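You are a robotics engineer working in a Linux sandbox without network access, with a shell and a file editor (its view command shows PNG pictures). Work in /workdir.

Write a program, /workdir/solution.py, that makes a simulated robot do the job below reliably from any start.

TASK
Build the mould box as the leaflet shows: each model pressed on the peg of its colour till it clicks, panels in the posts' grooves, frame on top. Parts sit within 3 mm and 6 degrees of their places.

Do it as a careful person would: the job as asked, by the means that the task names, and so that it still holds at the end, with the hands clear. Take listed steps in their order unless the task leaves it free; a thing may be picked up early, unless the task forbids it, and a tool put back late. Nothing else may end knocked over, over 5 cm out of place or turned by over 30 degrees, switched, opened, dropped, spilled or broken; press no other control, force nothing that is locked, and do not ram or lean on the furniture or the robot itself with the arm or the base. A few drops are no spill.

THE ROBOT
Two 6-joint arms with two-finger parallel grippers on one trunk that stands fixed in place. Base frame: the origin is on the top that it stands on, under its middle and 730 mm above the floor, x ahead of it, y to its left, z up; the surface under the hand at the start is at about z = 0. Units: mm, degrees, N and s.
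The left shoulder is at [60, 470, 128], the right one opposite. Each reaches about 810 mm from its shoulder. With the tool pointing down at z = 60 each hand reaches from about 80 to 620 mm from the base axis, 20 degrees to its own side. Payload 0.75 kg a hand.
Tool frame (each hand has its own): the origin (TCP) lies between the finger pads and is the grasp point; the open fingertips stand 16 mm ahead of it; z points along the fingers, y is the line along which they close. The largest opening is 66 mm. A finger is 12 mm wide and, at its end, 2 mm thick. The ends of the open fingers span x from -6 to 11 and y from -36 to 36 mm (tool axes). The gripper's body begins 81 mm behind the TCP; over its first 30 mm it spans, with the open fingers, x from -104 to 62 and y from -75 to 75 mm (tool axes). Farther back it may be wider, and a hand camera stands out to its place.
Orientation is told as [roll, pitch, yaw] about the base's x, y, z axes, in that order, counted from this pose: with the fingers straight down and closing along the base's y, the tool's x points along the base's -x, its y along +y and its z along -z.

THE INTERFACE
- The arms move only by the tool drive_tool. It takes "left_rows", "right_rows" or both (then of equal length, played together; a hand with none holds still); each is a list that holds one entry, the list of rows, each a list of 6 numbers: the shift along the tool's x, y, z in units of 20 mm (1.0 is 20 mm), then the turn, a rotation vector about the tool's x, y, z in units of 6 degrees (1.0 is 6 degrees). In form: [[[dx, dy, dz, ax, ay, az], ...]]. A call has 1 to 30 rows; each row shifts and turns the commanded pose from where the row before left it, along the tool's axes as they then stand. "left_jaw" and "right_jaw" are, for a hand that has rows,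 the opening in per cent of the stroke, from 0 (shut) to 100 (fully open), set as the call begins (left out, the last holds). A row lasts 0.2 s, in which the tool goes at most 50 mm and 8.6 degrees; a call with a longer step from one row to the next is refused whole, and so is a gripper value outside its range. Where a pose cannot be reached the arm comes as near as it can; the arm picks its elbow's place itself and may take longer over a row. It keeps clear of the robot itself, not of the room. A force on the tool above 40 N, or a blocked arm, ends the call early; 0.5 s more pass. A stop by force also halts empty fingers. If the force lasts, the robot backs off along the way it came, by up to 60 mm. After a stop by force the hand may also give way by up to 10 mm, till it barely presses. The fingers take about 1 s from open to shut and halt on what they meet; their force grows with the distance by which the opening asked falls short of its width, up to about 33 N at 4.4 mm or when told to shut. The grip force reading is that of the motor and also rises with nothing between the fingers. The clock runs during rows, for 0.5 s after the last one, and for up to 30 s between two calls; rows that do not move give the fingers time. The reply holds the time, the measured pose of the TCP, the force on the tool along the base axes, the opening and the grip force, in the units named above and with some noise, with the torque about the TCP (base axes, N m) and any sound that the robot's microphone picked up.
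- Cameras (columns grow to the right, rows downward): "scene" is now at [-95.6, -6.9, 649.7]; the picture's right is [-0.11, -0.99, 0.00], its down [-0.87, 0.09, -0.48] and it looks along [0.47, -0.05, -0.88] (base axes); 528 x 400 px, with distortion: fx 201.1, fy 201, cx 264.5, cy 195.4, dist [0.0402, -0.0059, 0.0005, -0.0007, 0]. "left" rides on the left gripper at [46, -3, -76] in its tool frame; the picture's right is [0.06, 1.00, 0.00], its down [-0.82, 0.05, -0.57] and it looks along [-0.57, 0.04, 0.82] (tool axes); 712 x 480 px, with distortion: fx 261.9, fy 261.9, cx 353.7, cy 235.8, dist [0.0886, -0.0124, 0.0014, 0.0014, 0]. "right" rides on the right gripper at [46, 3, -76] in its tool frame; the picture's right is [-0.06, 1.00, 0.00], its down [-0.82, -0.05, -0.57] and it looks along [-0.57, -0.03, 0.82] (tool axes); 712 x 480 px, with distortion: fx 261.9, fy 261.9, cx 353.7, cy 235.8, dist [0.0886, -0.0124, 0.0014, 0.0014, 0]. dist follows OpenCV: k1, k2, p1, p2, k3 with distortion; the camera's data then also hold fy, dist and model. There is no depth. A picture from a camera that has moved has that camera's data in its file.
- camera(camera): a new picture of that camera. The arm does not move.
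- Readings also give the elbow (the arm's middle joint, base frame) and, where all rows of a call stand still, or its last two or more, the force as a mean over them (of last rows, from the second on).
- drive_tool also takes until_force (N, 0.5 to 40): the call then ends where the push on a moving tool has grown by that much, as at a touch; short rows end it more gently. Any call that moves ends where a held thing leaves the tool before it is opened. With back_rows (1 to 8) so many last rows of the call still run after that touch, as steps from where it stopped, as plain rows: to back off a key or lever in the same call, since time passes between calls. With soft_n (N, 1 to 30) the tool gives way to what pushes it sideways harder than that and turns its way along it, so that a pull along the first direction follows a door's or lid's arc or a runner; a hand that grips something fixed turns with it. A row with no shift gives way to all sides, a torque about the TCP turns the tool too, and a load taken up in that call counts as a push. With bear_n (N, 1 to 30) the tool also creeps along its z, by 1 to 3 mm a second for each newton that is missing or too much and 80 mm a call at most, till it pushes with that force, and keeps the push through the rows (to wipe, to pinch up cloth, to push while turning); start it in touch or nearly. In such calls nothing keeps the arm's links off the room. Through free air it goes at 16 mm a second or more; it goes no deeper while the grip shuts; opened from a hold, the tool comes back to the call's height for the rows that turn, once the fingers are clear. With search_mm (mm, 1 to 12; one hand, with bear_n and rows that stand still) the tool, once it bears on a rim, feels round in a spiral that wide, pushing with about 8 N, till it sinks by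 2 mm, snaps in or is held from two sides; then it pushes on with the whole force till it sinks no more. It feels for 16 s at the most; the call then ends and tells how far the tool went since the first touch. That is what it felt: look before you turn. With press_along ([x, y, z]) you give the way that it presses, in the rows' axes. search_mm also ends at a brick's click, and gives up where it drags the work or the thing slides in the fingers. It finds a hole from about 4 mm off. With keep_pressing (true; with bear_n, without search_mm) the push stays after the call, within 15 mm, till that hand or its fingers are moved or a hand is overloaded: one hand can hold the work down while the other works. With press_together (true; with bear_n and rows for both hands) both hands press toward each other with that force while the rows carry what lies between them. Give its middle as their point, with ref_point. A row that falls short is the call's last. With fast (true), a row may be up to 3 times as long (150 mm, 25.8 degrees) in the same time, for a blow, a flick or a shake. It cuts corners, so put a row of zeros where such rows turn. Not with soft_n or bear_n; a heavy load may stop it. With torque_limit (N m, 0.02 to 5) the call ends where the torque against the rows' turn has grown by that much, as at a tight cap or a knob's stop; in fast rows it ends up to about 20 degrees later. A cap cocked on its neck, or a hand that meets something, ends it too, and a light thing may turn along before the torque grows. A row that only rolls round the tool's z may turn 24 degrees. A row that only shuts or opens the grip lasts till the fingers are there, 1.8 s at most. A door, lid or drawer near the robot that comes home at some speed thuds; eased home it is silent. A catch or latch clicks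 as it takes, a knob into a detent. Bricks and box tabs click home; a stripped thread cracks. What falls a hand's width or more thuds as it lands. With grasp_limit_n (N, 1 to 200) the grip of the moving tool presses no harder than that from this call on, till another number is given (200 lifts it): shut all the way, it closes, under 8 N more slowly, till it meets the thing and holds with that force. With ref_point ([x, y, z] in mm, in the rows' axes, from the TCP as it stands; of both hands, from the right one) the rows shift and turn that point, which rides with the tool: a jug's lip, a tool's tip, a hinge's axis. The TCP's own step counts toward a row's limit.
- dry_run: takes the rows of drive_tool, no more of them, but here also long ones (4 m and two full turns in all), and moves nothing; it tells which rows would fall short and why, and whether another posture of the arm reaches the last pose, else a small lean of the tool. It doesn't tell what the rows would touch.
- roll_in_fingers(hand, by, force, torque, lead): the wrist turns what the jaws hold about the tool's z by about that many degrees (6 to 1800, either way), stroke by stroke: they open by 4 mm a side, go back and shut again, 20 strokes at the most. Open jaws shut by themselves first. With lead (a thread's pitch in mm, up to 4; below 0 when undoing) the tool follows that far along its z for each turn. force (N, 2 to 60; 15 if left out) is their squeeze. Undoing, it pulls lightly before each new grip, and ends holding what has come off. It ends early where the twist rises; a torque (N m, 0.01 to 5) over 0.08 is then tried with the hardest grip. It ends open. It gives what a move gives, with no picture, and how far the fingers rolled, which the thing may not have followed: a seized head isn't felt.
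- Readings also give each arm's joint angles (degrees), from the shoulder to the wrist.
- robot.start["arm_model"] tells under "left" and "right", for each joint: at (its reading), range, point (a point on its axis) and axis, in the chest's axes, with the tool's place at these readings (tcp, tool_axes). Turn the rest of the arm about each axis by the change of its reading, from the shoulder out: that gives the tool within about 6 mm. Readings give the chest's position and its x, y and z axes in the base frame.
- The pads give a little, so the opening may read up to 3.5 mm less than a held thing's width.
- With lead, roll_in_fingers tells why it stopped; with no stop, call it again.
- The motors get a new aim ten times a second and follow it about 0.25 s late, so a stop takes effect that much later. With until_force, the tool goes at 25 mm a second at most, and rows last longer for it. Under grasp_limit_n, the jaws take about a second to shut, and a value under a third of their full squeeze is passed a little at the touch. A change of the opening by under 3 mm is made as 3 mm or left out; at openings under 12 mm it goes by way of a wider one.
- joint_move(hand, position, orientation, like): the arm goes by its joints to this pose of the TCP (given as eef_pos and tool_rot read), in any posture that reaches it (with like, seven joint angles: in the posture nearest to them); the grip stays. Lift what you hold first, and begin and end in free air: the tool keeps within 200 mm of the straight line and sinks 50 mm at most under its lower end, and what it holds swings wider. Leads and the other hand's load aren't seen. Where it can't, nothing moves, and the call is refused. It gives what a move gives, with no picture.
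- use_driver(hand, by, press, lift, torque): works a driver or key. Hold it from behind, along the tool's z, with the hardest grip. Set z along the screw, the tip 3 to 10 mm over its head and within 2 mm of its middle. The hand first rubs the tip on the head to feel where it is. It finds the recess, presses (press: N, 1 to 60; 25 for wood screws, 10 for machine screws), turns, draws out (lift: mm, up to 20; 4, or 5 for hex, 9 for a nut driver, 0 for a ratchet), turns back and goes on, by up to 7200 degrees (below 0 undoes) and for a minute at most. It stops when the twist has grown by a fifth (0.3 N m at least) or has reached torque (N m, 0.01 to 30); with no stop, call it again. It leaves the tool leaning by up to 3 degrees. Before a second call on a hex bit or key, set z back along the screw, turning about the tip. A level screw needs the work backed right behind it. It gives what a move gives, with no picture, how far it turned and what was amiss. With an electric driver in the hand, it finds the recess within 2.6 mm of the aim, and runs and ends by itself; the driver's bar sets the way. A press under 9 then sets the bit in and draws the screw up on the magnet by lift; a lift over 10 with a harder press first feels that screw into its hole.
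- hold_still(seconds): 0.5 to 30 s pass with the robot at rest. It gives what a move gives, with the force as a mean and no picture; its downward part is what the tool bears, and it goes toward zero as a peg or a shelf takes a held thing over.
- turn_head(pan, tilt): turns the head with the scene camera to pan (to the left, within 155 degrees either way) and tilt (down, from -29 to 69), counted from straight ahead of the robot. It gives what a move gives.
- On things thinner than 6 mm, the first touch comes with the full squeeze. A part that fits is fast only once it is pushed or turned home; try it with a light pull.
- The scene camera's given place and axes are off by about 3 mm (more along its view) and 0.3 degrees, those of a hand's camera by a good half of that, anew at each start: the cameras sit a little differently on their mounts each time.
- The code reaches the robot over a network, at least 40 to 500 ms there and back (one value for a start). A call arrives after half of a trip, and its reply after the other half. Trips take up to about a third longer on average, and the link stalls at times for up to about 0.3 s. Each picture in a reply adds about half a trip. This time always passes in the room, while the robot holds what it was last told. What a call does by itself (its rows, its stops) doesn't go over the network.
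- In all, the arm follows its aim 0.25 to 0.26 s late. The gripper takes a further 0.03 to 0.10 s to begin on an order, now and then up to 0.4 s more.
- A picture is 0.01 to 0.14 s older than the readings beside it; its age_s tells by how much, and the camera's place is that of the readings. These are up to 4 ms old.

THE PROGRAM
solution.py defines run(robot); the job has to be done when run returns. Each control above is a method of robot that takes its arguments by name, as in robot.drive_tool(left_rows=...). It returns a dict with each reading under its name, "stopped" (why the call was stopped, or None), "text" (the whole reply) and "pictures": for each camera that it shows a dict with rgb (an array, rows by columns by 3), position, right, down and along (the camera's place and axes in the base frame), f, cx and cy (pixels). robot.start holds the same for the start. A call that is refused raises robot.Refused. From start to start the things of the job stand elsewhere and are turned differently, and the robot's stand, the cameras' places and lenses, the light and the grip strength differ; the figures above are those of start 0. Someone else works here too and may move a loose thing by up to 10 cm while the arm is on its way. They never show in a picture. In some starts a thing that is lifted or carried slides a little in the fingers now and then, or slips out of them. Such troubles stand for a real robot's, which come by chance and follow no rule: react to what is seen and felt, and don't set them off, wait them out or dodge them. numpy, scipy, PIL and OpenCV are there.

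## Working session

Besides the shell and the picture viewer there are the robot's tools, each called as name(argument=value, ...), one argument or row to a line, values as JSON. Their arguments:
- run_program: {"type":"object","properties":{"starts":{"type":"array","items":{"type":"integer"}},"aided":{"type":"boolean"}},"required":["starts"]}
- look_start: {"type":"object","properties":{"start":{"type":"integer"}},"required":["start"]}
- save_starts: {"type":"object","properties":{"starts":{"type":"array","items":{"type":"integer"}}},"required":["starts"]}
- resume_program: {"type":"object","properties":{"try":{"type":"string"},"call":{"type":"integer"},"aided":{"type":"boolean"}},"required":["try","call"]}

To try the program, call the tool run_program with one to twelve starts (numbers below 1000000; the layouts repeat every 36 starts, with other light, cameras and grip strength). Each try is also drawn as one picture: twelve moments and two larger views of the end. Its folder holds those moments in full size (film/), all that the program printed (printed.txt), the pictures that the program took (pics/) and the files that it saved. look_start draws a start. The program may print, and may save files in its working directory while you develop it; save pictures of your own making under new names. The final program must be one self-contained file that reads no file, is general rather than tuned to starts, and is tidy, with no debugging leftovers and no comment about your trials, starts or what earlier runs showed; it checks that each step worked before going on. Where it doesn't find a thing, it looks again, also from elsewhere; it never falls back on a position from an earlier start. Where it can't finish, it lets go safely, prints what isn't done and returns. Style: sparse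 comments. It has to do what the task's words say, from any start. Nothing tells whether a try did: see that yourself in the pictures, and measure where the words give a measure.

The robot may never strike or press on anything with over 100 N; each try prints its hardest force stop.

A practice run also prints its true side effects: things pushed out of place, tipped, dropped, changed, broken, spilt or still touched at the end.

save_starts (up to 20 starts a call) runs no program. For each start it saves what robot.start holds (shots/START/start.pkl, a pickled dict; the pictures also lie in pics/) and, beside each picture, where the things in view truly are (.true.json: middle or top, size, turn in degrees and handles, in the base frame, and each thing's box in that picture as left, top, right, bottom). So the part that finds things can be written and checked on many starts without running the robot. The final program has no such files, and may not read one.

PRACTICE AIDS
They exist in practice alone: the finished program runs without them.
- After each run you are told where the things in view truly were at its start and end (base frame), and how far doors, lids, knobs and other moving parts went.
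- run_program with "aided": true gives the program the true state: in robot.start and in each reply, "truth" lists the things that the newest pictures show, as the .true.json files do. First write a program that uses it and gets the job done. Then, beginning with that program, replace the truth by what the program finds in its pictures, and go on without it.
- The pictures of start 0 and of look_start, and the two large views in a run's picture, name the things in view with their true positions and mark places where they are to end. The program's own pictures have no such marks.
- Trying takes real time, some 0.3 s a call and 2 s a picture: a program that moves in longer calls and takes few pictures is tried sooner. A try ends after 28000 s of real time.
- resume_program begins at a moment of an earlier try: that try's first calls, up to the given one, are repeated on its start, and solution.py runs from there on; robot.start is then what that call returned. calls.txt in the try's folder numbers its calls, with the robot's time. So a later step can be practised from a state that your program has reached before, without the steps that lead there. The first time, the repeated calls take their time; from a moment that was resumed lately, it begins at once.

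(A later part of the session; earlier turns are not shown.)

```bash
cd /workdir && cat src/d_view.py src/e_plan.py
```

```text
# ---------------------------------------------------------------- pictures

OPPONENT = np.array([[0.577, 0.577, 0.577], [0.707, -0.707, 0], [0.408, 0.408, -0.816]], np.float32)
# middle hue, its spread, least saturation
HUES = {"red": (2, 10, 0.4), "orange": (19, 7, 0.52), "yellow": (49, 9, 0.38), "blue": (203, 20, 0.28), "purple": (265, 25, 0.22)}


def camera_pose(picture):
    R = np.c_[picture["right"], picture["down"], picture["along"]]
    return pose(Rotation.from_matrix(R).as_matrix(), picture["position"])


def white_of(picture):
    pixels = cv2.blur(picture["rgb"].astype(np.float32), (5, 5)).reshape(-1, 3)[::7]
    pale = pixels[pixels.min(1) >= 0.75 * pixels.max(1)]
    low, high = np.percentile(pale.sum(1), [70, 92])
    return pale[(pale.sum(1) >= low) & (pale.sum(1) <= high)].mean(0)


def sample(image, pixels):
    return cv2.remap(image, pixels.astype(np.float32), None, cv2.INTER_LINEAR, borderMode=cv2.BORDER_REPLICATE)


class View:
    """One picture, its camera's pose T, and the things known to stand in the way: (owner, shape, pose)."""

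    def __init__(self, picture, T, white):
        self.T, self.blockers, self.least_grey = T, [], 0
        self.f = np.array([picture["f"], picture["fy"]])
        self.c = np.array([picture["cx"], picture["cy"]])
        self.dist = np.array(picture["dist"], float)
        self.load((picture["rgb"] * 160.0 / white).astype(np.float32))

    def load(self, rgb):
        self.raw, self.rgb = rgb, cv2.GaussianBlur(rgb, (0, 0), 0.7)
        self.image = self.rgb @ OPPONENT.T
        self.size = np.array(rgb.shape[1::-1])
        self.grain = 1.0 + 1.6 * np.median(norm(np.diff(self.image, axis=1), axis=2))
        self.ridges = {}

    def coarse(self):
        small = copy.copy(self)
        small.f, small.c = self.f / 4, (self.c - 1.5) / 4
        small.load(cv2.resize(self.rgb, None, fx=0.25, fy=0.25, interpolation=cv2.INTER_AREA))
        return small

    def in_hand(self, tool):
        """The view counted from the tool, with the shade between the fingers lightened."""
        other, back = copy.copy(self), inv(tool)
        other.T, other.blockers = back @ self.T, [(owner, shape, back @ T) for owner, shape, T in self.blockers]
        other.load(np.sqrt(640 * np.maximum(self.raw, 1)))
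        other.least_grey = 1
        return other

    def project(self, points):
        p = (points - self.T[:3, 3]) @ self.T[:3, :3]
        depth = np.maximum(p[..., 2], 1e-3)
        x, y = p[..., 0] / depth, p[..., 1] / depth
        r = np.minimum(x * x + y * y, 4)
        k1, k2, p1, p2, k3 = self.dist
        return np.stack([x * k + 2 * p1 * x * y + p2 * (r + 2 * x * x),
                         y * k + p1 * (r + 2 * y * y) + 2 * p2 * x * y], -1) * self.f + self.c

    def scale(self, point):
        """Millimetres per pixel."""
        return max((point - self.T[:3, 3]) @ self.T[:3, 2], 20.0) / self.f[0]

    def sees(self, points, but=()):
        uv = self.project(points)
        seen = ((uv > 3) & (uv < self.size - 4)).all(1)
        for owner, shape, T in self.blockers:
            if seen.any() and owner not in but:
                back = inv(T)
                seen[seen] = ~shape.hides(apply(back, self.T[:3, 3]), apply(back, points[seen]), 0.6)
        return seen

    def likeness(self, colour):
        hue, saturation, value = cv2.split(cv2.cvtColor(self.rgb / 160, cv2.COLOR_RGB2HSV))
        if colour == "dark":
            return np.clip((0.62 - value) / 0.16, 0, 1) * np.clip((0.34 - saturation) / 0.1, 0, 1)
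        middle, spread, least = HUES[colour]
        near = np.clip(1.7 - abs((hue - middle + 180) % 360 - 180) / spread, 0, 1)
        return near * np.clip((saturation - least) / 0.15 + 0.5, 0, 1) * (value > 0.12)

    def tint(self, colour, points):
        return sample(self.likeness(colour), self.project(points)[None])[0]

    def cover(self, hulls, balls=()):
        """The part of the picture that these convex pieces and balls take up."""
        mask = np.zeros(self.rgb.shape[:2], np.uint8)
        for hull in hulls:
            uv = self.project(hull[(hull - self.T[:3, 3]) @ self.T[:3, 2] > 8])
            if len(uv) > 2:
                cv2.fillConvexPoly(mask, cv2.convexHull(np.clip(uv, -5000, 5000).round().astype(np.int32)), 1)
        for *centre, r in balls:
            uv = np.clip(self.project(np.array(centre)), -5000, 5000)
            cv2.circle(mask, (int(uv[0]), int(uv[1])), int(1.1 * r / self.scale(np.array(centre))), 1, -1)
        return cv2.dilate(mask, np.ones((3, 3), np.uint8), iterations=int(self.f[0] / 120)) > 0

    def spots(self, colour, radius, heights, area, covered):
        """Places (x, y) in the area where a patch of that colour and about that radius stands out, best first."""
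        cell, rim = 3, 30
        x, y = np.meshgrid(np.arange(area[0] - rim, area[1] + rim, cell), np.arange(area[2] - rim, area[3] + rim, cell))
        like = np.pad((self.likeness(colour) * ~covered)[1:-1, 1:-1], 1)
        top = np.mean([sample(like, self.project(np.stack([x, y, np.full(x.shape, z)], -1))) for z in heights], 0)
        score = cv2.GaussianBlur(top, (0, 0), 0.6 * radius / cell) - cv2.GaussianBlur(top, (0, 0), 1.7 * radius / cell)
        width = 2 * int(1.5 * radius / cell) + 1
        peaks = (score >= cv2.dilate(score, np.ones((width, width), np.uint8))) & (score > 0.015)
        peaks &= (x >= area[0]) & (x <= area[1]) & (y >= area[2]) & (y <= area[3])
        return sorted(zip(score[peaks], np.c_[x[peaks], y[peaks]]), key=lambda entry: -entry[0])

    def edges(self, shape, T, but=()):
        """The shape's visible edge points (own frame), with their pixels, normals and lengths in the picture."""
        found = shape.edges(apply(inv(T), self.T[:3, 3]))
        found = found[self.sees(apply(T, found[:, :3]), but)]
        uv = self.project(apply(T, found[:, :3]))
        along = self.project(apply(T, found[:, :3] + 0.1 * found[:, 3:])) - uv
        length = norm(along, axis=1) + 1e-9
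        return found[:, :3], uv, along[:, ::-1] * [1, -1] / length[:, None], np.minimum(10 * length, 12)

    def nearest_edges(self, uv, normal, reach, grey):
        """Distance along each normal to the likeliest edge, and its strength over the grain."""
        t = np.arange(-reach - 1, reach + 1.01, 0.5)
        across = uv[:, None] + normal[:, None] * t[:, None]
        side = (normal[:, ::-1] * [1, -1])[:, None]
        profile = sum(sample(self.image, across + k * side) for k in (-1, 0, 1)) * np.array([max(grey, self.least_grey), 1, 1]) / 3
        slope, t = norm(profile[:, 2:] - profile[:, :-2], axis=2), t[1:-1]
        peak = (slope[:, 1:-1] >= slope[:, :-2]) & (slope[:, 1:-1] > slope[:, 2:])
        capped = np.minimum(slope[:, 1:-1], 4 * self.grain) + 0.15 * slope[:, 1:-1]
        i = np.argmax(capped * peak * np.exp(-0.5 * (t[1:-1] / (0.7 * reach)) ** 2), 1) + 1
        row = np.arange(len(i))
        a, b, c = slope[row, i - 1], slope[row, i], slope[row, i + 1]
        fine = np.clip(0.25 * (c - a) / np.maximum(2 * b - a - c, 1e-6), -0.25, 0.25)
        return t[i] + fine, b * peak[row, i - 1] / self.grain

    def ridge(self, grey):
        """Edge strength for eight directions, for trying many poses at once."""
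        if grey not in self.ridges:
            image = self.image * np.array([max(grey, self.least_grey), 1, 1], np.float32)
            gx, gy = (cv2.Sobel(image, -1, i, 1 - i) / 8 for i in (1, 0))
            xx, xy, yy = (gx * gx).sum(2), (gx * gy).sum(2), (gy * gy).sum(2)
            maps = []
            for a in np.arange(8) * np.pi / 8:
                aligned = (xx - yy) * np.cos(2 * a) + 2 * xy * np.sin(2 * a)
                maps.append(cv2.GaussianBlur(aligned / (xx + yy + 2 * self.grain ** 2), (0, 0), 0.7))
            self.ridges[grey] = np.array(maps, np.float32)
        return self.ridges[grey]

    def support(self, shape, uv, normal):
        way = np.round(np.arctan2(normal[:, 1], normal[:, 0]) * 8 / np.pi).astype(int) % 8
        at = np.clip(np.round(uv).astype(int), 0, self.size - 1)
        return self.ridge(shape.grey)[way, at[..., 1], at[..., 0]]


class Fit:
    """A pose, the share of the expected edges that the pictures show there, and their length in pixels."""

    def __init__(self, T, share=0.0, length=0.0, spread=None):
        self.T, self.share, self.length, self.spread = T, share, length, spread
        self.evidence = (share - 0.3) * length


def best_of(fits):
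    return max(fits, key=lambda found: found.evidence if found.length else -np.inf, default=Fit(np.eye(4)))


def fit(views, shape, T, slack, but=(), prior=None, reaches=(4, 2.5, 1.5, 1.5)):
    """Lays the shape's edges on the pictures'. slack: the spread of the pose about prior, per world axis."""
    prior, weight = T if prior is None else prior, 1 / np.array(slack, float) ** 2
    for reach in reaches:
        terms = []
        for view in views:
            points, uv, normal, length = view.edges(shape, T, but)
            if len(points):
                miss, strength = view.nearest_edges(uv, normal, reach, shape.grey)
                world = apply(T, points)
                moves = [np.tile(e, (len(world), 1)) for e in np.eye(3)]
                moves += [np.cross(np.radians(e), world - T[:3, 3]) for e in np.eye(3)]
                J = [((view.project(world + 0.01 * m) - uv) * normal).sum(1) * 100 for m in moves]
                terms.append(np.c_[np.array(J).T, miss, strength, length])
        if sum(map(len, terms)) < 8:
            return Fit(T)
        terms = np.vstack(terms)
        J, (miss, strength, length) = terms[:, :6], terms[:, 6:].T
        trust = np.clip((strength - 0.7) / 2.5, 0, 1) * length / (4 + length.sum() / 400)
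        d, back = np.zeros(6), change(T, prior)
        for width in reach * np.array([0.7, 0.45, 0.3, 0.25, 0.25]):
            w = trust / (1 + ((miss - J @ d) / width) ** 2)
            spread = inv(J.T @ (J * w[:, None]) + np.diag(weight))
            d = spread @ (J.T @ (w * miss) + weight * back)
        T = nudge(T, d)
        met = np.clip(strength - 0.6, 0, 1) * np.exp(-((miss - J @ d) / 0.9) ** 2)
    return Fit(T, met @ length / length.sum(), length.sum(), spread)


def search(view, shape, poses, span, but=(), axes=(0, 1)):
    """Slides each of the poses along the two axes by up to span; returns the best place of each, best first."""
    step = 1.4 * view.scale(poses[0][:3, 3])
    steps = np.arange(-int(span / step), int(span / step) + 1) * step
    grid = np.array(list(itertools.product(steps, steps))) @ np.eye(3)[list(axes)]
    ranked = []
    for T in poses:
        points, uv, normal, length = view.edges(shape, T, but)
        if len(points) >= 12:
            skip = int(2 * len(points) / min(length.sum(), 400)) + 1
            pixels = view.project(apply(T, points[::skip]) + grid[:, None])
            score = view.support(shape, pixels, normal[::skip]) @ length[::skip] * skip
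            ranked.append((score.max(), shift(*grid[score.argmax()]) @ T))
    return [T for _, T in sorted(ranked, key=lambda entry: -entry[0])]


def refit_held(view, shape, local, but):
    """The part's pose in the fingers: as before, unless it fits clearly better when it has swung or slid."""
    fits, ranked = [fit([view], shape, local, (1.5, 1, 1, 1, 2, 1), but)], []
    slides = np.array([(x, 0, z) for x in np.arange(-9, 9.1, 0.6) for z in np.arange(-9, 13, 1.5)])
    for angle in range(-48, 49, 4):
        T = about(np.array([PAD_MIDDLE, 0, 10]), ry(angle)) @ local
        points, _, normal, length = (column[::2] for column in view.edges(shape, T, but))
        tried = slides[norm(slides, axis=1) < (14 if abs(angle) < 10 else 3)]
        if len(points) >= 8:
            score = view.support(shape, view.project(apply(T, points) + tried[:, None]), normal) @ length / length.sum()
            score -= 0.004 * norm(tried, axis=1)
            ranked.append((score.max(), shift(*tried[score.argmax()]) @ T))
    for _, T in sorted(ranked, key=lambda entry: -entry[0])[:4]:
        fits.append(fit([view], shape, T, (1.5, 1, 1.5, 1, 2, 1), but, reaches=(3, 2, 1.5)))
    return max(fits, key=lambda found: found.share - 0.05 * (found is not fits[0]))


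def track(view, shape, poses, span, slack, but=(), axes=(0, 1)):
    """The best fit near any of the poses; a thing that is large in the picture is first sought in a coarse copy."""
    large = shape.radius > 90 * view.scale(apply(poses[0], shape.middle))
    first, fits = view.coarse() if large else view, []
    for prior in search(first, shape, poses, span, but, axes)[:3]:
        T = fit([first], shape, prior, slack, but).T if large else prior
        fits.append(fit([view], shape, T, slack, but, prior))
    return best_of(fits)


# ---------------------------------------------------------------- planning

RELAY = 4.0  # the cost of setting a part down on the way
BACKED = shift(z=-32)  # where the hand stands for its last look before a grip


class Trouble(Exception):
    """A step didn't come out as it should."""


class Bulk:
    def __init__(self, pieces):
        T = np.array([piece[0] for piece in pieces])
        self.axes, self.centre = T[:, :3, :3], T[:, :3, 3]
        self.half, self.round = np.array([piece[1] for piece in pieces]), np.array([piece[2] for piece in pieces])
        self.extent = np.einsum("kij,kj->ki", abs(self.axes), self.half + self.round[:, None] * [1, 1, 0])

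    def gap(self, centres, radii):
        """The least distance from each set of balls, as far as it is under 40 mm."""
        low, high = centres.min((0, 1)) - radii.max() - 40, centres.max((0, 1)) + radii.max() + 40
        k = ((self.centre + self.extent > low) & (self.centre - self.extent < high)).all(1)
        if not k.any():
            return np.full(len(centres), 40.0)
        out = abs((centres.reshape(-1, 3) - self.centre[k, None]) @ self.axes[k]) - self.half[k, None]
        side = np.hypot(np.maximum(out[..., 0], 0), np.maximum(out[..., 1], 0)) - self.round[k, None]
        side += np.minimum(out[..., :2].max(-1), 0)
        d = np.hypot(np.maximum(side, 0), np.maximum(out[..., 2], 0)) + np.minimum(np.maximum(side, out[..., 2]), 0)
        return np.minimum((d.min(0).reshape(centres.shape[:2]) - radii).min(1), 40)


def line(sign, A, B):
    """Joint angles along the straight way from A to B."""
    d = change(A, B)
    n = int(max(norm(d[:3]) / 8, norm(d[3:]) / 3)) + 1
    return inverse(sign, np.array([nudge(A, d * t) for t in np.linspace(0, 1, n + 1)]))


def lifted(T, heights):
    raised = np.repeat(T[None], len(heights), 0)
    raised[:, 2, 3] += heights
    return raised


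class Space:
    """The room that one arm has among the given bulk."""

    def __init__(self, sign, bulk, shunned=()):
        self.sign, self.shunned = sign, shunned
        self.round_hand, self.round_arm = Bulk(bulk + PLINTHS), Bulk(bulk)
        self.fingers = {}

    def room(self, q, opening, load=None):
        """Per posture, the gap to the nearest thing and the gap to the table."""
        if opening not in self.fingers:
            self.fingers[opening] = np.vstack([finger_balls(opening), BODY])
        balls = self.fingers[opening] if load is None else np.vstack([self.fingers[opening], load])
        T = forward(self.sign, q)
        hand, (arm, radii) = apply(T, balls[:, :3]), arm_balls(self.sign, q)
        own = norm(apply(T, BODY[::2, :3])[:, :, None] - arm[:, None, :5], axis=-1) - radii[:5] - BODY[::2, 3:]
        gap = np.min([self.round_hand.gap(hand, balls[:, 3]), self.round_arm.gap(arm[:, 1:], radii[1:]), own.min((1, 2))], 0)
        return gap, (hand[..., 2] - balls[:, 3]).min(1)

    def spare(self, q):
        """Degrees to the nearest joint limit or shunned posture."""
        return np.min([within_limits(q)] + [norm((q - other) * [1, 1, 1, 0.4, 0.6, 0.3], axis=-1) - 15 for other in self.shunned], 0)

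    def rate(self, T, opening, lift, need=1.0):
        """Per tool pose, the cost of working there and leaving it; infinite where that can't be done."""
        ways = [shift(z=height) @ T for height in np.linspace(0, lift, 4)] + [T @ BACKED]
        q = inverse(self.sign, np.stack(ways, 1))
        spare, cost = self.spare(q).min(1), np.full(len(T), np.inf)
        good = (spare > 0) & (T[:, 2, 2] < -0.45) & (abs(T[:, 2, 1]) < 0.3)
        if good.any():
            gap, height = (value.reshape(-1, 5).min(1) for value in self.room(q[good].reshape(-1, 6), opening))
            lean, roll = np.degrees(np.arccos(np.minimum(-T[good, 2, 2], 1))), np.degrees(np.arcsin(T[good, 2, 1]))
            sums = (lean / 50) ** 2 + (roll / 12) ** 2 + 3 * np.maximum(0, 1 - (gap - need) / 12) ** 2
            cost[good] = np.where((gap > need) & (height > 0.3), sums + np.maximum(0, 1 - spare[good] / 12) ** 2, np.inf)
        return cost

    def above(self, T, opening, load):
        """The pose straight over T from which to travel."""
        heights = np.linspace(0, np.clip(185 - T[2, 3], 0, 150), 12)
        column = lifted(T, heights)
        q = inverse(self.sign, column)
        gap = self.room(q, opening)[0]
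        good = (within_limits(q) > -2) & (gap >= min(gap[0], 10) - 3)
        good[0] = True
        return column[len(good) - 1 if good.all() else good.argmin() - 1]

    def route(self, a, b, opening, load):
        """Postures to pass, from a to b, that keep the arm and its load clear."""
        at_ends = np.minimum(*self.room(np.array([a, b]), opening, load)) - 2
        ends = forward(self.sign, np.array([a, b]))[:, :3, 3]

        def free(p, q, margin):
            path = np.linspace(p, q, int((abs(q - p) * [1, 1, 1, 0.4, 0.4, 0.3]).max() / 2) + 3)
            away = norm(forward(self.sign, path)[:, None, :3, 3] - ends, axis=-1)
            return (np.minimum(*self.room(path, opening, load)) >= np.minimum(margin, (at_ends + away / 5).min(1))).all()

        random = np.random.default_rng(0)
        for margin in (24, 14):
            if free(a, b, margin):
                return [a, b]
            for spread in np.linspace(0.25, 1.5, 120):
                shares = [0.5] if random.random() < 0.5 else [0.1, 0.9]
                step = spread * ([0, -14, 0, 0, 0, 0] + random.normal(size=(len(shares), 6)) * [6, 12, 16, 15, 15, 40])
                stops = [a, *np.clip(a + np.outer(shares, b - a) + step, *LIMITS.T), b]
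                if all(free(p, q, margin) for p, q in zip(stops, stops[1:])):
                    return stops
        raise Trouble("no free way for the arm")

    def viewpoints(self, target, distance, leans=(0, 20, 35), need=15):
        """Tool poses that show the target above the fingers, with their costs and postures."""
        poses = np.array([shift(*target) @ rz(way) @ ry(lean) @ rz(yaw - way) @ DOWN @ shift(-8, 0, -distance)
                          for lean in leans for way in range(0, 360 if lean else 1, 45) for yaw in range(0, 360, 30)])
        q = inverse(self.sign, poses)
        keep = self.spare(q) > 4
        if keep.any():
            keep[keep] = np.minimum(*self.room(q[keep], 66)) > need
        return poses[keep], q[keep]


class Carry:
    """One move of a part by one arm: the grip (in the part's own frame) and where the part goes."""

    def __init__(self, cost, sign, grip, hold, goal, seat=None):
        self.cost, self.sign, self.grip, self.hold, self.goal, self.seat = cost, sign, grip, hold, goal, seat


class Planner:
    """Finds how to bring a part to one of its seats, by way of a free place on the table if need be.

    Its tables tell, per arm and grip, the cost of having the part somewhere and the tool's pose there."""

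    def __init__(self, kind, spaces, grips):
        self.kind, self.spaces, self.grips = kind, spaces, grips
        self.holds = kind.same[None] @ np.array([grip.T for grip in grips])[:, None]
        self.own_cost = np.array([grip.cost for grip in grips]) / 2

    def table(self, T, lift, wanted=True):
        tools = T @ self.holds
        costs = np.full((2, *tools.shape[:2]), np.inf)
        for space, cost, rows in zip(self.spaces, costs, np.broadcast_to(wanted, costs.shape[:2])):
            for opening in {grip.opening for grip in self.grips}:
                some = rows & [grip.opening == opening for grip in self.grips]
                cost[some] = space.rate(tools[some].reshape(-1, 4, 4), opening, lift).reshape(-1, tools.shape[1])
        return costs.min(2) + self.own_cost, tools[np.arange(len(tools)), costs.argmin(2)]

    def holding(self, sign, T):
        """The table for a part at T that this arm holds by the last of the grips."""
        costs = np.full((2, len(self.holds)), np.inf)
        costs[[space.sign for space in self.spaces].index(sign), -1] = 0
        return costs, np.array([T @ self.holds[:, 0]] * 2)

    def plan(self, T, source, seats, spots):
        """source: the table for taking hold; seats: the free ones by number; spots: places on the table with penalties."""
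        def carry(table, extra, seat=None):
            costs = source[0] + table[0] + extra
            at = np.unravel_index(costs.argmin(), costs.shape)
            hold = inv(T) @ source[1][at]
            return Carry(costs[at], self.spaces[at[0]].sign, self.grips[at[1]], hold, table[1][at] @ inv(hold), seat)

        ends = {number: self.table(seat, self.kind.entry + 22) for number, seat in seats.items()}
        best = min((carry(table, 0, number) for number, table in ends.items()), key=lambda found: found.cost)
        start, end = source[0], np.min([costs for costs, _ in ends.values()], 0)
        wanted, idle = (start < start.min() + 2.5) | (end < end.min() + 2.5), 0
        for penalty, spot in spots:
            if not RELAY + penalty + start.min() + end.min() < best.cost - 0.3 or idle > 40 and best.cost < 2.5 * RELAY:
                break
            there = self.table(spot, 40, wanted)
            found = carry(there, RELAY + penalty + min((there[0] + end).min(), end.min() + 2 * RELAY))
            best, idle = (found, 0) if found.cost < best.cost - 0.1 else (best, idle + 1)
        return best
```

```bash
cd /workdir && cat src/f_arm.py src/g_job.py
```

```text
# ---------------------------------------------------------------- the arms

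PLAY = np.array([0.09, 1.08, 0.39, 0.11, 0.08, 0.07])  # degrees that a joint trails its command
SCATTER = np.array([0.07, 0.2, 0.16, 0.15, 0.13, 0.2])  # how far it ends from where it is sent
# degrees that a joint sags, per metre of lever of the elbow, the wrist, the TCP and a point beside it
SAG = np.array([[0, 0, 0, 0], [0.37, 1.83, 0.8, 0], [0, 1.46, 0.17, 0], [0, 0, 2.7, -0.7], [0, 0, 1.66, -0.43], [0, 0, 1.58, -1.58]])
STIFFNESS = np.array([43, 290, 230, 78, 37, 10])  # N m per radian
ROW = np.array([20, 20, 20, 6, 6, 6])


class Dropped(Trouble):
    """The part is no longer between the fingers."""


class Unreachable(Trouble):
    """The arm can't take a posture, which plans shun from then on."""

    def __init__(self, arm, q):
        super().__init__(f"the {arm.side} arm can't get there")
        arm.shunned.append(q)


def eased(count):
    t = np.linspace(0, 1, count + 1)[1:]
    return 0.35 * t + 0.65 * t * t * (3 - 2 * t)


class Arm:
    """One arm. Its joints read with offsets and trail their commands; q and T are its true posture and tool pose."""

    def __init__(self, robot, side):
        self.robot, self.side, self.sign = robot, side, 1 if side == "right" else -1
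        self.offsets, self.bias, self.play = np.zeros(6), np.zeros(6), PLAY.copy()
        self.doubt = np.array([np.diag([0.004 + 0.03 * p * p, 0.02 * p * p]) for p in PLAY])
        self.held, self.opening, self.parked, self.calibrated = None, 66, False, False
        self.clicked, self.shunned = False, []
        self.take(robot.start)
        facing = (inv(self.T) @ camera_pose(robot.start["pictures"][side]))[:3, :3]
        self.mount = self.nominal_mount = pose(facing, (46.5, 2.8 * self.sign, -76))
        self.anchor()

    @property
    def q(self):
        return self.reading + self.offsets

    @property
    def T(self):
        return forward(self.sign, self.q)

    def take(self, reply):
        """Merges the told pose and the told joint angles into one reading."""
        R = Rotation.from_euler("xyz", reply[self.side + "_tool_rot"], degrees=True).as_matrix()
        self.told = pose(R, reply[self.side + "_eef_pos"]) @ DOWN
        q = np.delete(reply[self.side + "_joint angles"], 2)
        J, weight = jacobian(self.sign, q, self.told[:3, 3]), np.repeat([0.15, 0.2], 3)
        miss = change(forward(self.sign, q), self.told)
        self.reading = q + np.linalg.solve(J.T @ (J * weight[:, None]) + np.eye(6), J.T @ (weight * miss))
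        self.force = np.array(reply.get(self.side + "_mean force", reply[self.side + "_force"]))
        self.width = reply[self.side + "_grip_width"]
        self.clicked |= any(sound in str(reply.get("heard")) for sound in ("snap", "click"))

    def anchor(self):
        """Sets the robot's command to where the tool is, so that it is known."""
        self.command = inverse(self.sign, self.told)
        turned = Rotation.from_matrix((self.told @ DOWN)[:3, :3]).as_euler("xyz", degrees=True)
        self.take(self.robot.joint_move(hand=self.side, position=self.told[:3, 3].tolist(), orientation=turned.tolist()))

    def drive(self, commands, opening=None):
        rows, at = [], forward(self.sign, self.command)
        for command in commands:
            step = untwist(inv(at) @ forward(self.sign, command))
            count = int(max(norm(step[:3]) / 48, norm(step[3:]) / 8.4)) + 1
            for between in np.linspace(self.command, command, count + 1)[1:]:
                rows.append((untwist(inv(at) @ forward(self.sign, between)) / ROW).round(7).tolist())
                at = forward(self.sign, between)
            self.command = command
        self.opening = self.opening if opening is None else opening
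        jaw = {} if opening is None else {self.side + "_jaw": float(opening / 0.66)}
        for first in range(0, len(rows), 30):
            reply = self.robot.drive_tool(**{self.side + "_rows": [rows[first:first + 30]]}, **jaw)
            self.take(reply)
            jaw = {}
            trace(self, reply, len(rows))  # DBG
            if reply["stopped"]:
                self.command = inverse(self.sign, self.told)
            elif "out of reach" in reply["text"]:
                self.anchor()
                raise Unreachable(self, commands[-1] + self.offsets)
            if self.held and self.width < 0.4 * self.held.gripped:
                raise Dropped(f"the {self.held.kind.name} slipped out of the fingers")
            if reply["stopped"]:
                raise Trouble(f"the {self.side} arm was stopped: {reply['stopped']}")

    def holding(self, q):
        """The command that keeps a posture, in the middle of each joint's play."""
        _, _, elbow, _, wrist, tool = links(self.sign, q)
        levers = [np.degrees(jacobian(self.sign, q, T[:3, 3])[2]) / 1000 for T in (elbow, wrist, tool, tool @ shift(100))]
        return q - self.offsets + self.bias + (SAG.T * levers).sum(0)

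    def send(self, postures, opening=None, free=True, bend=0.0):
        """Passes through the postures with each joint led by its play, and takes the lead back at the end."""
        commands, way, steps = [], np.zeros(6), np.diff([self.q, *postures], axis=0)
        if within_limits(np.array(postures)).min() < min(within_limits(self.q), -6) - 0.5:
            raise Unreachable(self, postures[-1])
        for posture, step in zip(postures, steps):
            way = np.where(abs(step) > 2e-3, np.sign(step), way)
            commands.append(self.holding(posture) + way * self.play + bend)
        last = commands[-1]
        self.drive(commands + [last, last, last - way * self.play], opening)
        lags(self, last - self.reading, way, steps, free, posture)  # DBG
        if free:
            self.learn(posture - self.q, way, steps)

    def learn(self, short, way, steps):
        """Corrects each joint's sag and play by how far it fell short."""
        gone = abs(steps.sum(0))
        for j in np.flatnonzero(way):
            doubt = self.doubt[j] + np.diag([1, 0.25]) * (0.1 + PLAY[j]) ** 2 * (0.002 + min(norm(gone), 60) / 3000)
            H = np.array([1, way[j]])
            gain = doubt @ H / (H @ doubt @ H + (0.08 + SCATTER[j]) ** 2 + (0.06 * steps[-1, j]) ** 2)
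            self.doubt[j] = doubt - np.outer(gain, H @ doubt)
            self.bias[j], self.play[j] = np.array([self.bias[j], self.play[j]]) + gain * np.clip(short[j], -0.6, 0.6)
        self.play = np.clip(self.play, 0.3 * PLAY, 2 * PLAY)

    def jaws(self, opening):
        self.drive([self.command], opening)

    def follow(self, legs, opening=None):
        """Goes along each leg (postures), slowing at the corners."""
        postures = []
        for leg in legs:
            leg = np.vstack([np.linspace(a, b, 12, endpoint=False) for a, b in zip(leg, leg[1:])] + [leg[-1]])
            T = forward(self.sign, leg)
            turns = Rotation.from_matrix(T[1:, :3, :3] @ T[:-1, :3, :3].transpose(0, 2, 1)).magnitude()
            effort = np.maximum(norm(np.diff(T[:, :3, 3], axis=0), axis=1) / 30, np.degrees(turns) / 6.2)
            effort = np.r_[0, np.cumsum(np.maximum(effort, abs(np.diff(leg, axis=0)).max(1) / 7))]
            if effort[-1] > 0.05:
                postures += list(np.array([np.interp(eased(int(effort[-1]) + 2) * effort[-1], effort, joint) for joint in leg.T]).T)
        self.send(postures or [self.q], opening)

    def bend(self, point, force):
        """How far each joint's spring has to be wound for a point of the tool to exert the force."""
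        return np.degrees(np.degrees(force @ jacobian(self.sign, self.q, apply(self.T, point))[:3]) / 1000 / STIFFNESS)

    def glide(self, goals, point, pace=7, free=True, push=(0, 0, 0)):
        """Takes a point of the tool in straight lines through the places that the goals give it."""
        at, postures = shift(*point), []
        stops = [T @ at for T in [self.T, *goals]]
        for start, end in zip(stops, stops[1:]):
            whole = change(start, end)
            shares = eased(int(max(norm(whole[:3]) / pace, norm(whole[3:]) / 3)) + 1)
            postures += [inverse(self.sign, nudge(start, whole * t) @ inv(at)) for t in shares]
        self.send(postures, free=free, bend=self.bend(point, np.array(push)))

    def settle(self, goal, point, weight, tolerance):
        """Brings a point of the tool close to where the goal has it, sparing joints whose help isn't worth their play.

        weight: what a millimetre along, and a degree round, each of the world's axes counts for."""
        at, weight = shift(*point), np.array(weight)
        for _ in range(4):
            miss = change(self.T @ at, goal @ at) * weight
            if norm(miss) < tolerance:
                break
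            if norm(miss) > 5:
                self.glide([goal], point)
                continue
            J, options = jacobian(self.sign, self.q, apply(self.T, point)) * weight[:, None], []
            for used in itertools.product((1, 0), repeat=6):
                A = J * used
                step, risk = np.linalg.solve(A.T @ A + 1e-3 * np.eye(6), A.T @ miss), SCATTER * norm(A, axis=0)
                options.append((norm(miss - A @ step) ** 2 + risk @ risk + 0.02 * step @ step, step))
            step = min(options, key=lambda option: option[0])[1]
            if not step.any():
                break
            self.send([self.q + step])

    def bear(self, point, force):
        self.glide([shift(z=-0.5) @ self.T], point, free=False, push=(0, 0, -force))

    def relax(self):
        self.send([self.q], free=False)


def calibration(arm, sightings, marks):
    """Joint offsets, the camera's seat and the marks' places that best explain what the hand's camera saw."""

    def unpack(x):
        places = {mark: nudge(T, np.r_[d[:3], 0, 0, d[3]]) for (mark, T), d in zip(marks.items(), x[12:].reshape(-1, 4))}
        return x[:6], arm.nominal_mount @ twist(x[6:12]), places

    def misses(x):
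        offsets, mount, places = unpack(x)
        return np.concatenate([weight @ change(forward(arm.sign, reading + offsets) @ mount @ seen, places[mark])
                               for mark, reading, seen, weight in sightings] + [x / spread])

    spread = np.r_[2, 2, 2, 3, 3, 4, 1.5, 1.5, 2.2, 0.3, 0.3, 0.3, np.tile([4, 4, 0.4, 1.5], len(marks))]
    solved = least_squares(misses, np.zeros(len(spread)), x_scale=spread, loss="soft_l1", f_scale=2, max_nfev=40)
    return *unpack(solved.x), norm(solved.fun[:6 * len(sightings)].reshape(-1, 6), axis=1)


# ---------------------------------------------------------------- knowing where things are

AREA = (-50, 570, -500, 455)
SURE, FAIR = 0.55, 0.42  # shares of a shape's edges that a picture has to show
RESTING = (15, 15, 1.2, 0.6, 0.6, 15)
UNCALIBRATED = (20, 20, 15, 4, 4, 6)
OWN_BULK = [corners_of(piece) for piece in PLINTHS + MAST]


class Lost(Trouble):
    """A thing isn't where it was last seen."""


class Thing:
    """A thing on the table, or on its holder: the base, the slotted block or an arm."""

    def __init__(self, kind, T, holder=None):
        self.kind, self.seat, self.studied, self.gripped = kind, None, False, 0.0
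        self.put(T, holder)

    def put(self, T, holder=None):
        self.holder, self.local = holder, T if holder is None else inv(holder.T) @ T

    @property
    def T(self):
        return self.local if self.holder is None else self.holder.T @ self.local

    @property
    def middle(self):
        return apply(self.T, self.kind.shape.middle)


def aligned(kind, T, like):
    """Of the poses that look the same as T, the one nearest to like."""
    poses = T @ (kind.same if len(kind.shape.lines) else rz(np.arange(360)))
    return poses[np.einsum("kij,ij,i->k", poses[:, :3, :3], like[:3, :3], [1, 1, 20]).argmax()]


class Table:
    """The things on the table, as far as the cameras have shown them."""

    def __init__(self, robot):
        self.robot, self.things, self.phantoms = robot, [], []
        self.whites = {name: white_of(picture) for name, picture in robot.start["pictures"].items()}
        self.arms = [Arm(robot, "right"), Arm(robot, "left")]

    def of_kind(self, kind):
        return [thing for thing in self.things if thing.kind is kind]

    @property
    def base(self):
        return self.of_kind(BASE)[0]

    def assembly(self, thing):
        """The shape of the thing with all that sits on it, and those things."""
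        riders = [other for other in self.things if other.holder is thing]
        if not riders:
            return thing.kind.shape, [thing]
        return Group([(thing.kind.shape, np.eye(4))] + [(other.kind.shape, other.local) for other in riders]), [thing] + riders

    def picture(self, camera):
        return self.robot.camera(camera=camera)["pictures"][camera]

    def furnish(self, view, arms):
        view.blockers = [(arm, finger_shape(arm.width), arm.T) for arm in arms]
        view.blockers += [(thing, thing.kind.shape, thing.T) for thing in self.things]
        return view

    def overview(self):
        picture = self.picture("scene")
        return self.furnish(View(picture, camera_pose(picture), self.whites["scene"]), self.arms)

    def look(self, arm):
        picture = self.picture(arm.side)
        return self.furnish(View(picture, arm.T @ arm.mount, self.whites[arm.side]), [arm])

    def covered(self, view, but):
        """What of the picture is taken up by the robot and by other known things."""
        hulls = [apply(T, hull) for owner, shape, T in view.blockers if owner not in but for hull in shape.hulls]
        balls = []
        for arm in self.arms:
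            balls += [*np.c_[arm_balls(arm.sign, arm.q)], *np.c_[apply(arm.T, BODY[:, :3]), BODY[:, 3]]]
        ahead = [ball for ball in balls if (ball[:3] - view.T[:3, 3]) @ view.T[:3, 2] > 2.5 * ball[3] + 40]
        return view.cover(hulls + OWN_BULK, ahead)

    def candidates(self, view, kind, but, area=AREA):
        return view.spots(*kind.patch, area, self.covered(view, but))

    def locate(self, view, thing, place, rests, slack=RESTING):
        """The best fit of the thing lying about that place, turned any way."""
        shape, but = self.assembly(thing)
        size = norm(thing.kind.shape.high[:2]) if thing.kind in (BASE, RACK, FRAME, LONG, SHORT) else 18
        step = np.clip(170 * view.scale(np.r_[place, 20]) / size, 4, 12)
        poses = [shift(*place) @ rz(a) @ rest for rest in rests for a in np.arange(0, 360, step)]
        found = track(view, shape, poses, 6 + 0.3 * thing.kind.patch[1], slack, but)
        twins = [about(apply(found.T, shape.middle), rz(a)) @ found.T for a in (90, 180, 270)]
        found = best_of([found] + [track(view, shape, [T], 3, slack, but) for T in twins if found.length])
        if thing.kind is BASE:
            red, yellow = (view.tint(c, apply(found.T, [(x, y, 2) for x in (-38, 38) for y in (-6, 6)])) for c in ("red", "yellow"))
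            if (red - yellow) @ [1, 1, -1, -1] < 0:
                found.T = found.T @ rz(180)
        return found

    def seek(self, view, thing, span=9, slack=RESTING):
        """The thing in a hand's picture: where it was, or else anywhere near."""
        (shape, but), kind, found = self.assembly(thing), thing.kind, Fit(thing.T)
        if thing.studied:
            poses = [about(thing.middle, rz(a)) @ thing.T for a in (0, -3, 3, -6, 6)]
            found = track(view, shape, poses, span, slack, but)
        x, y, _ = thing.middle
        for rests in (kind.rests[:1], kind.rests[1:]):
            if found.share < SURE and rests and thing.holder is None:
                area = max(x - 140, AREA[0]), min(x + 140, AREA[1]), max(y - 140, AREA[2]), min(y + 140, AREA[3])
                places = [place for score, place in self.candidates(view, kind, but, area)[:3] if score > 0.06]
                if kind is POST:
                    others = [other.middle[:2] for other in self.of_kind(POST) if other is not thing]
                    places = [place for place in places if all(norm(place - other) > 20 for other in others)]
                    places = sorted(places, key=lambda place: norm(place - (x, y)))[:2]
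                found = best_of([found] + [self.locate(view, thing, place, rests, slack) for place in places])
        show(view, kind.name, shape, found, but)  # DBG
        if found.share < FAIR:
            raise Lost(f"the {kind.name} isn't where it was")
        found.T = aligned(kind, found.T, thing.T)
        return found

    def sight(self, view, thing):
        """Brings the thing's pose up to date; tells how far off that was."""
        holder, before = thing.holder, thing.T
        if holder:
            self.sight(view, holder)
            before = thing.T
            found = fit([view], thing.kind.shape, before, (1.5, 1.5, 0.7, 1, 1, 1), [thing])
            show(view, thing.kind.name, thing.kind.shape, found, [thing])  # DBG
            thing.put(found.T if found.share > FAIR else before, holder)
        else:
            thing.put(self.seek(view, thing).T)
        thing.studied = True
        return change(before, thing.T)

    def survey_large(self, view, kind):
        known = self.of_kind(kind)
        if known and known[0].holder:
            return
        thing = known[0] if known else Thing(kind, shift(x=-900))
        if not known:
            self.things += [thing] + [Thing(panel, thing.T @ T, thing) for panel, T in SLOTS if kind is RACK]
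        shape, but = self.assembly(thing)
        if kind is LEAFLET:
            found = track(view, shape, [shift(480, -40) @ rz(a) for a in range(-9, 10, 3)], 180, RESTING, self.things)
        else:
            places = [place for _, place in self.candidates(view, kind, but)[:3]]
            found = best_of(self.locate(view, thing, place, kind.rests) for place in places)
        show(view, kind.name, shape, found, but)  # DBG
        if found.share < 0.3:
            if not known:
                self.things = [other for other in self.things if other not in but]
        elif not known or norm(change(thing.T, aligned(kind, found.T, thing.T))) > 9:
            thing.put(levelled(found.T, kind.rests[0][2, 3]))
            thing.studied = True

    def survey_small(self, view, kind):
        loose = [thing for thing in self.of_kind(kind) if thing.holder is None]
        wanted = len(kind.seats) - len(self.of_kind(kind)) + len(loose)
        places = [place for score, place in self.candidates(view, kind, loose)
                  if score > 0.03 and all(norm(place - other) > 15 for other in self.phantoms)][:wanted]
        note("spots", kind.name, [(round(float(s), 2), p) for s, p in self.candidates(view, kind, loose)[:wanted + 2]])  # DBG
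        for thing in loose:
            near = [place for place in places if norm(place - thing.middle[:2]) < 16]
            if near:
                places = [place for place in places if place is not near[0]]
            else:
                self.things.remove(thing)
        self.things += [Thing(kind, shift(*place) @ kind.rests[0]) for place in places]

    def survey(self):
        view = self.overview()
        for kind in (LEAFLET, BASE, RACK, FRAME):
            self.survey_large(self.furnish(view, self.arms), kind)
        for kind in MODELS + [POST, LONG, SHORT]:
            self.survey_small(self.furnish(view, self.arms), kind)
        check(self)  # DBG

    def bulk(self, but=None):
        pieces = [piece for thing in self.things if thing is not but for piece in moved(thing.T, thing.kind.bulk)]
        if not self.of_kind(LEAFLET):
            pieces += [box(-100, 600, -500, 500, 0, 80)] + moved(shift(435) @ ry(26.5), [box(0, 200, -300, 400, 0, 310)])
        return MAST + SURROUNDINGS + pieces

    def space(self, arm, but=None):
        parked = box(190, 410, 385 * arm.sign, 555 * arm.sign, 200, 480)
        return Space(arm.sign, self.bulk(but or arm.held) + [parked], arm.shunned)

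    def free_spots(self, thing):
        """Places to set the thing down on the way, with a penalty for each."""
        kind, random = thing.kind, np.random.default_rng(len(self.phantoms))
        cells = np.array([(x, y, 20.0) for x in range(90, 480, 40) for y in range(-320, 330, 40)])
        gaps = Bulk(self.bulk(thing) + PLINTHS).gap(cells[:, None], norm(kind.shape.high[None, :2], axis=1))
        rests = [rz(a) @ kind.rests[0] for a in range(0, 360 // min(len(kind.same), 2) if kind not in MODELS else 360, 45)]
        aim = (thing.middle[:2] + self.base.middle[:2]) / 2
        spots = [(norm(cell[:2] - aim) / 300 + (40 - gap) / 30 + 0.3 * random.random(), shift(*cell[:2]) @ rest)
                 for cell, gap in zip(cells, gaps) if gap > 22 for rest in rests + [np.eye(4)] * (kind in MODELS)]
        return sorted(spots, key=lambda spot: spot[0])[:150]
```

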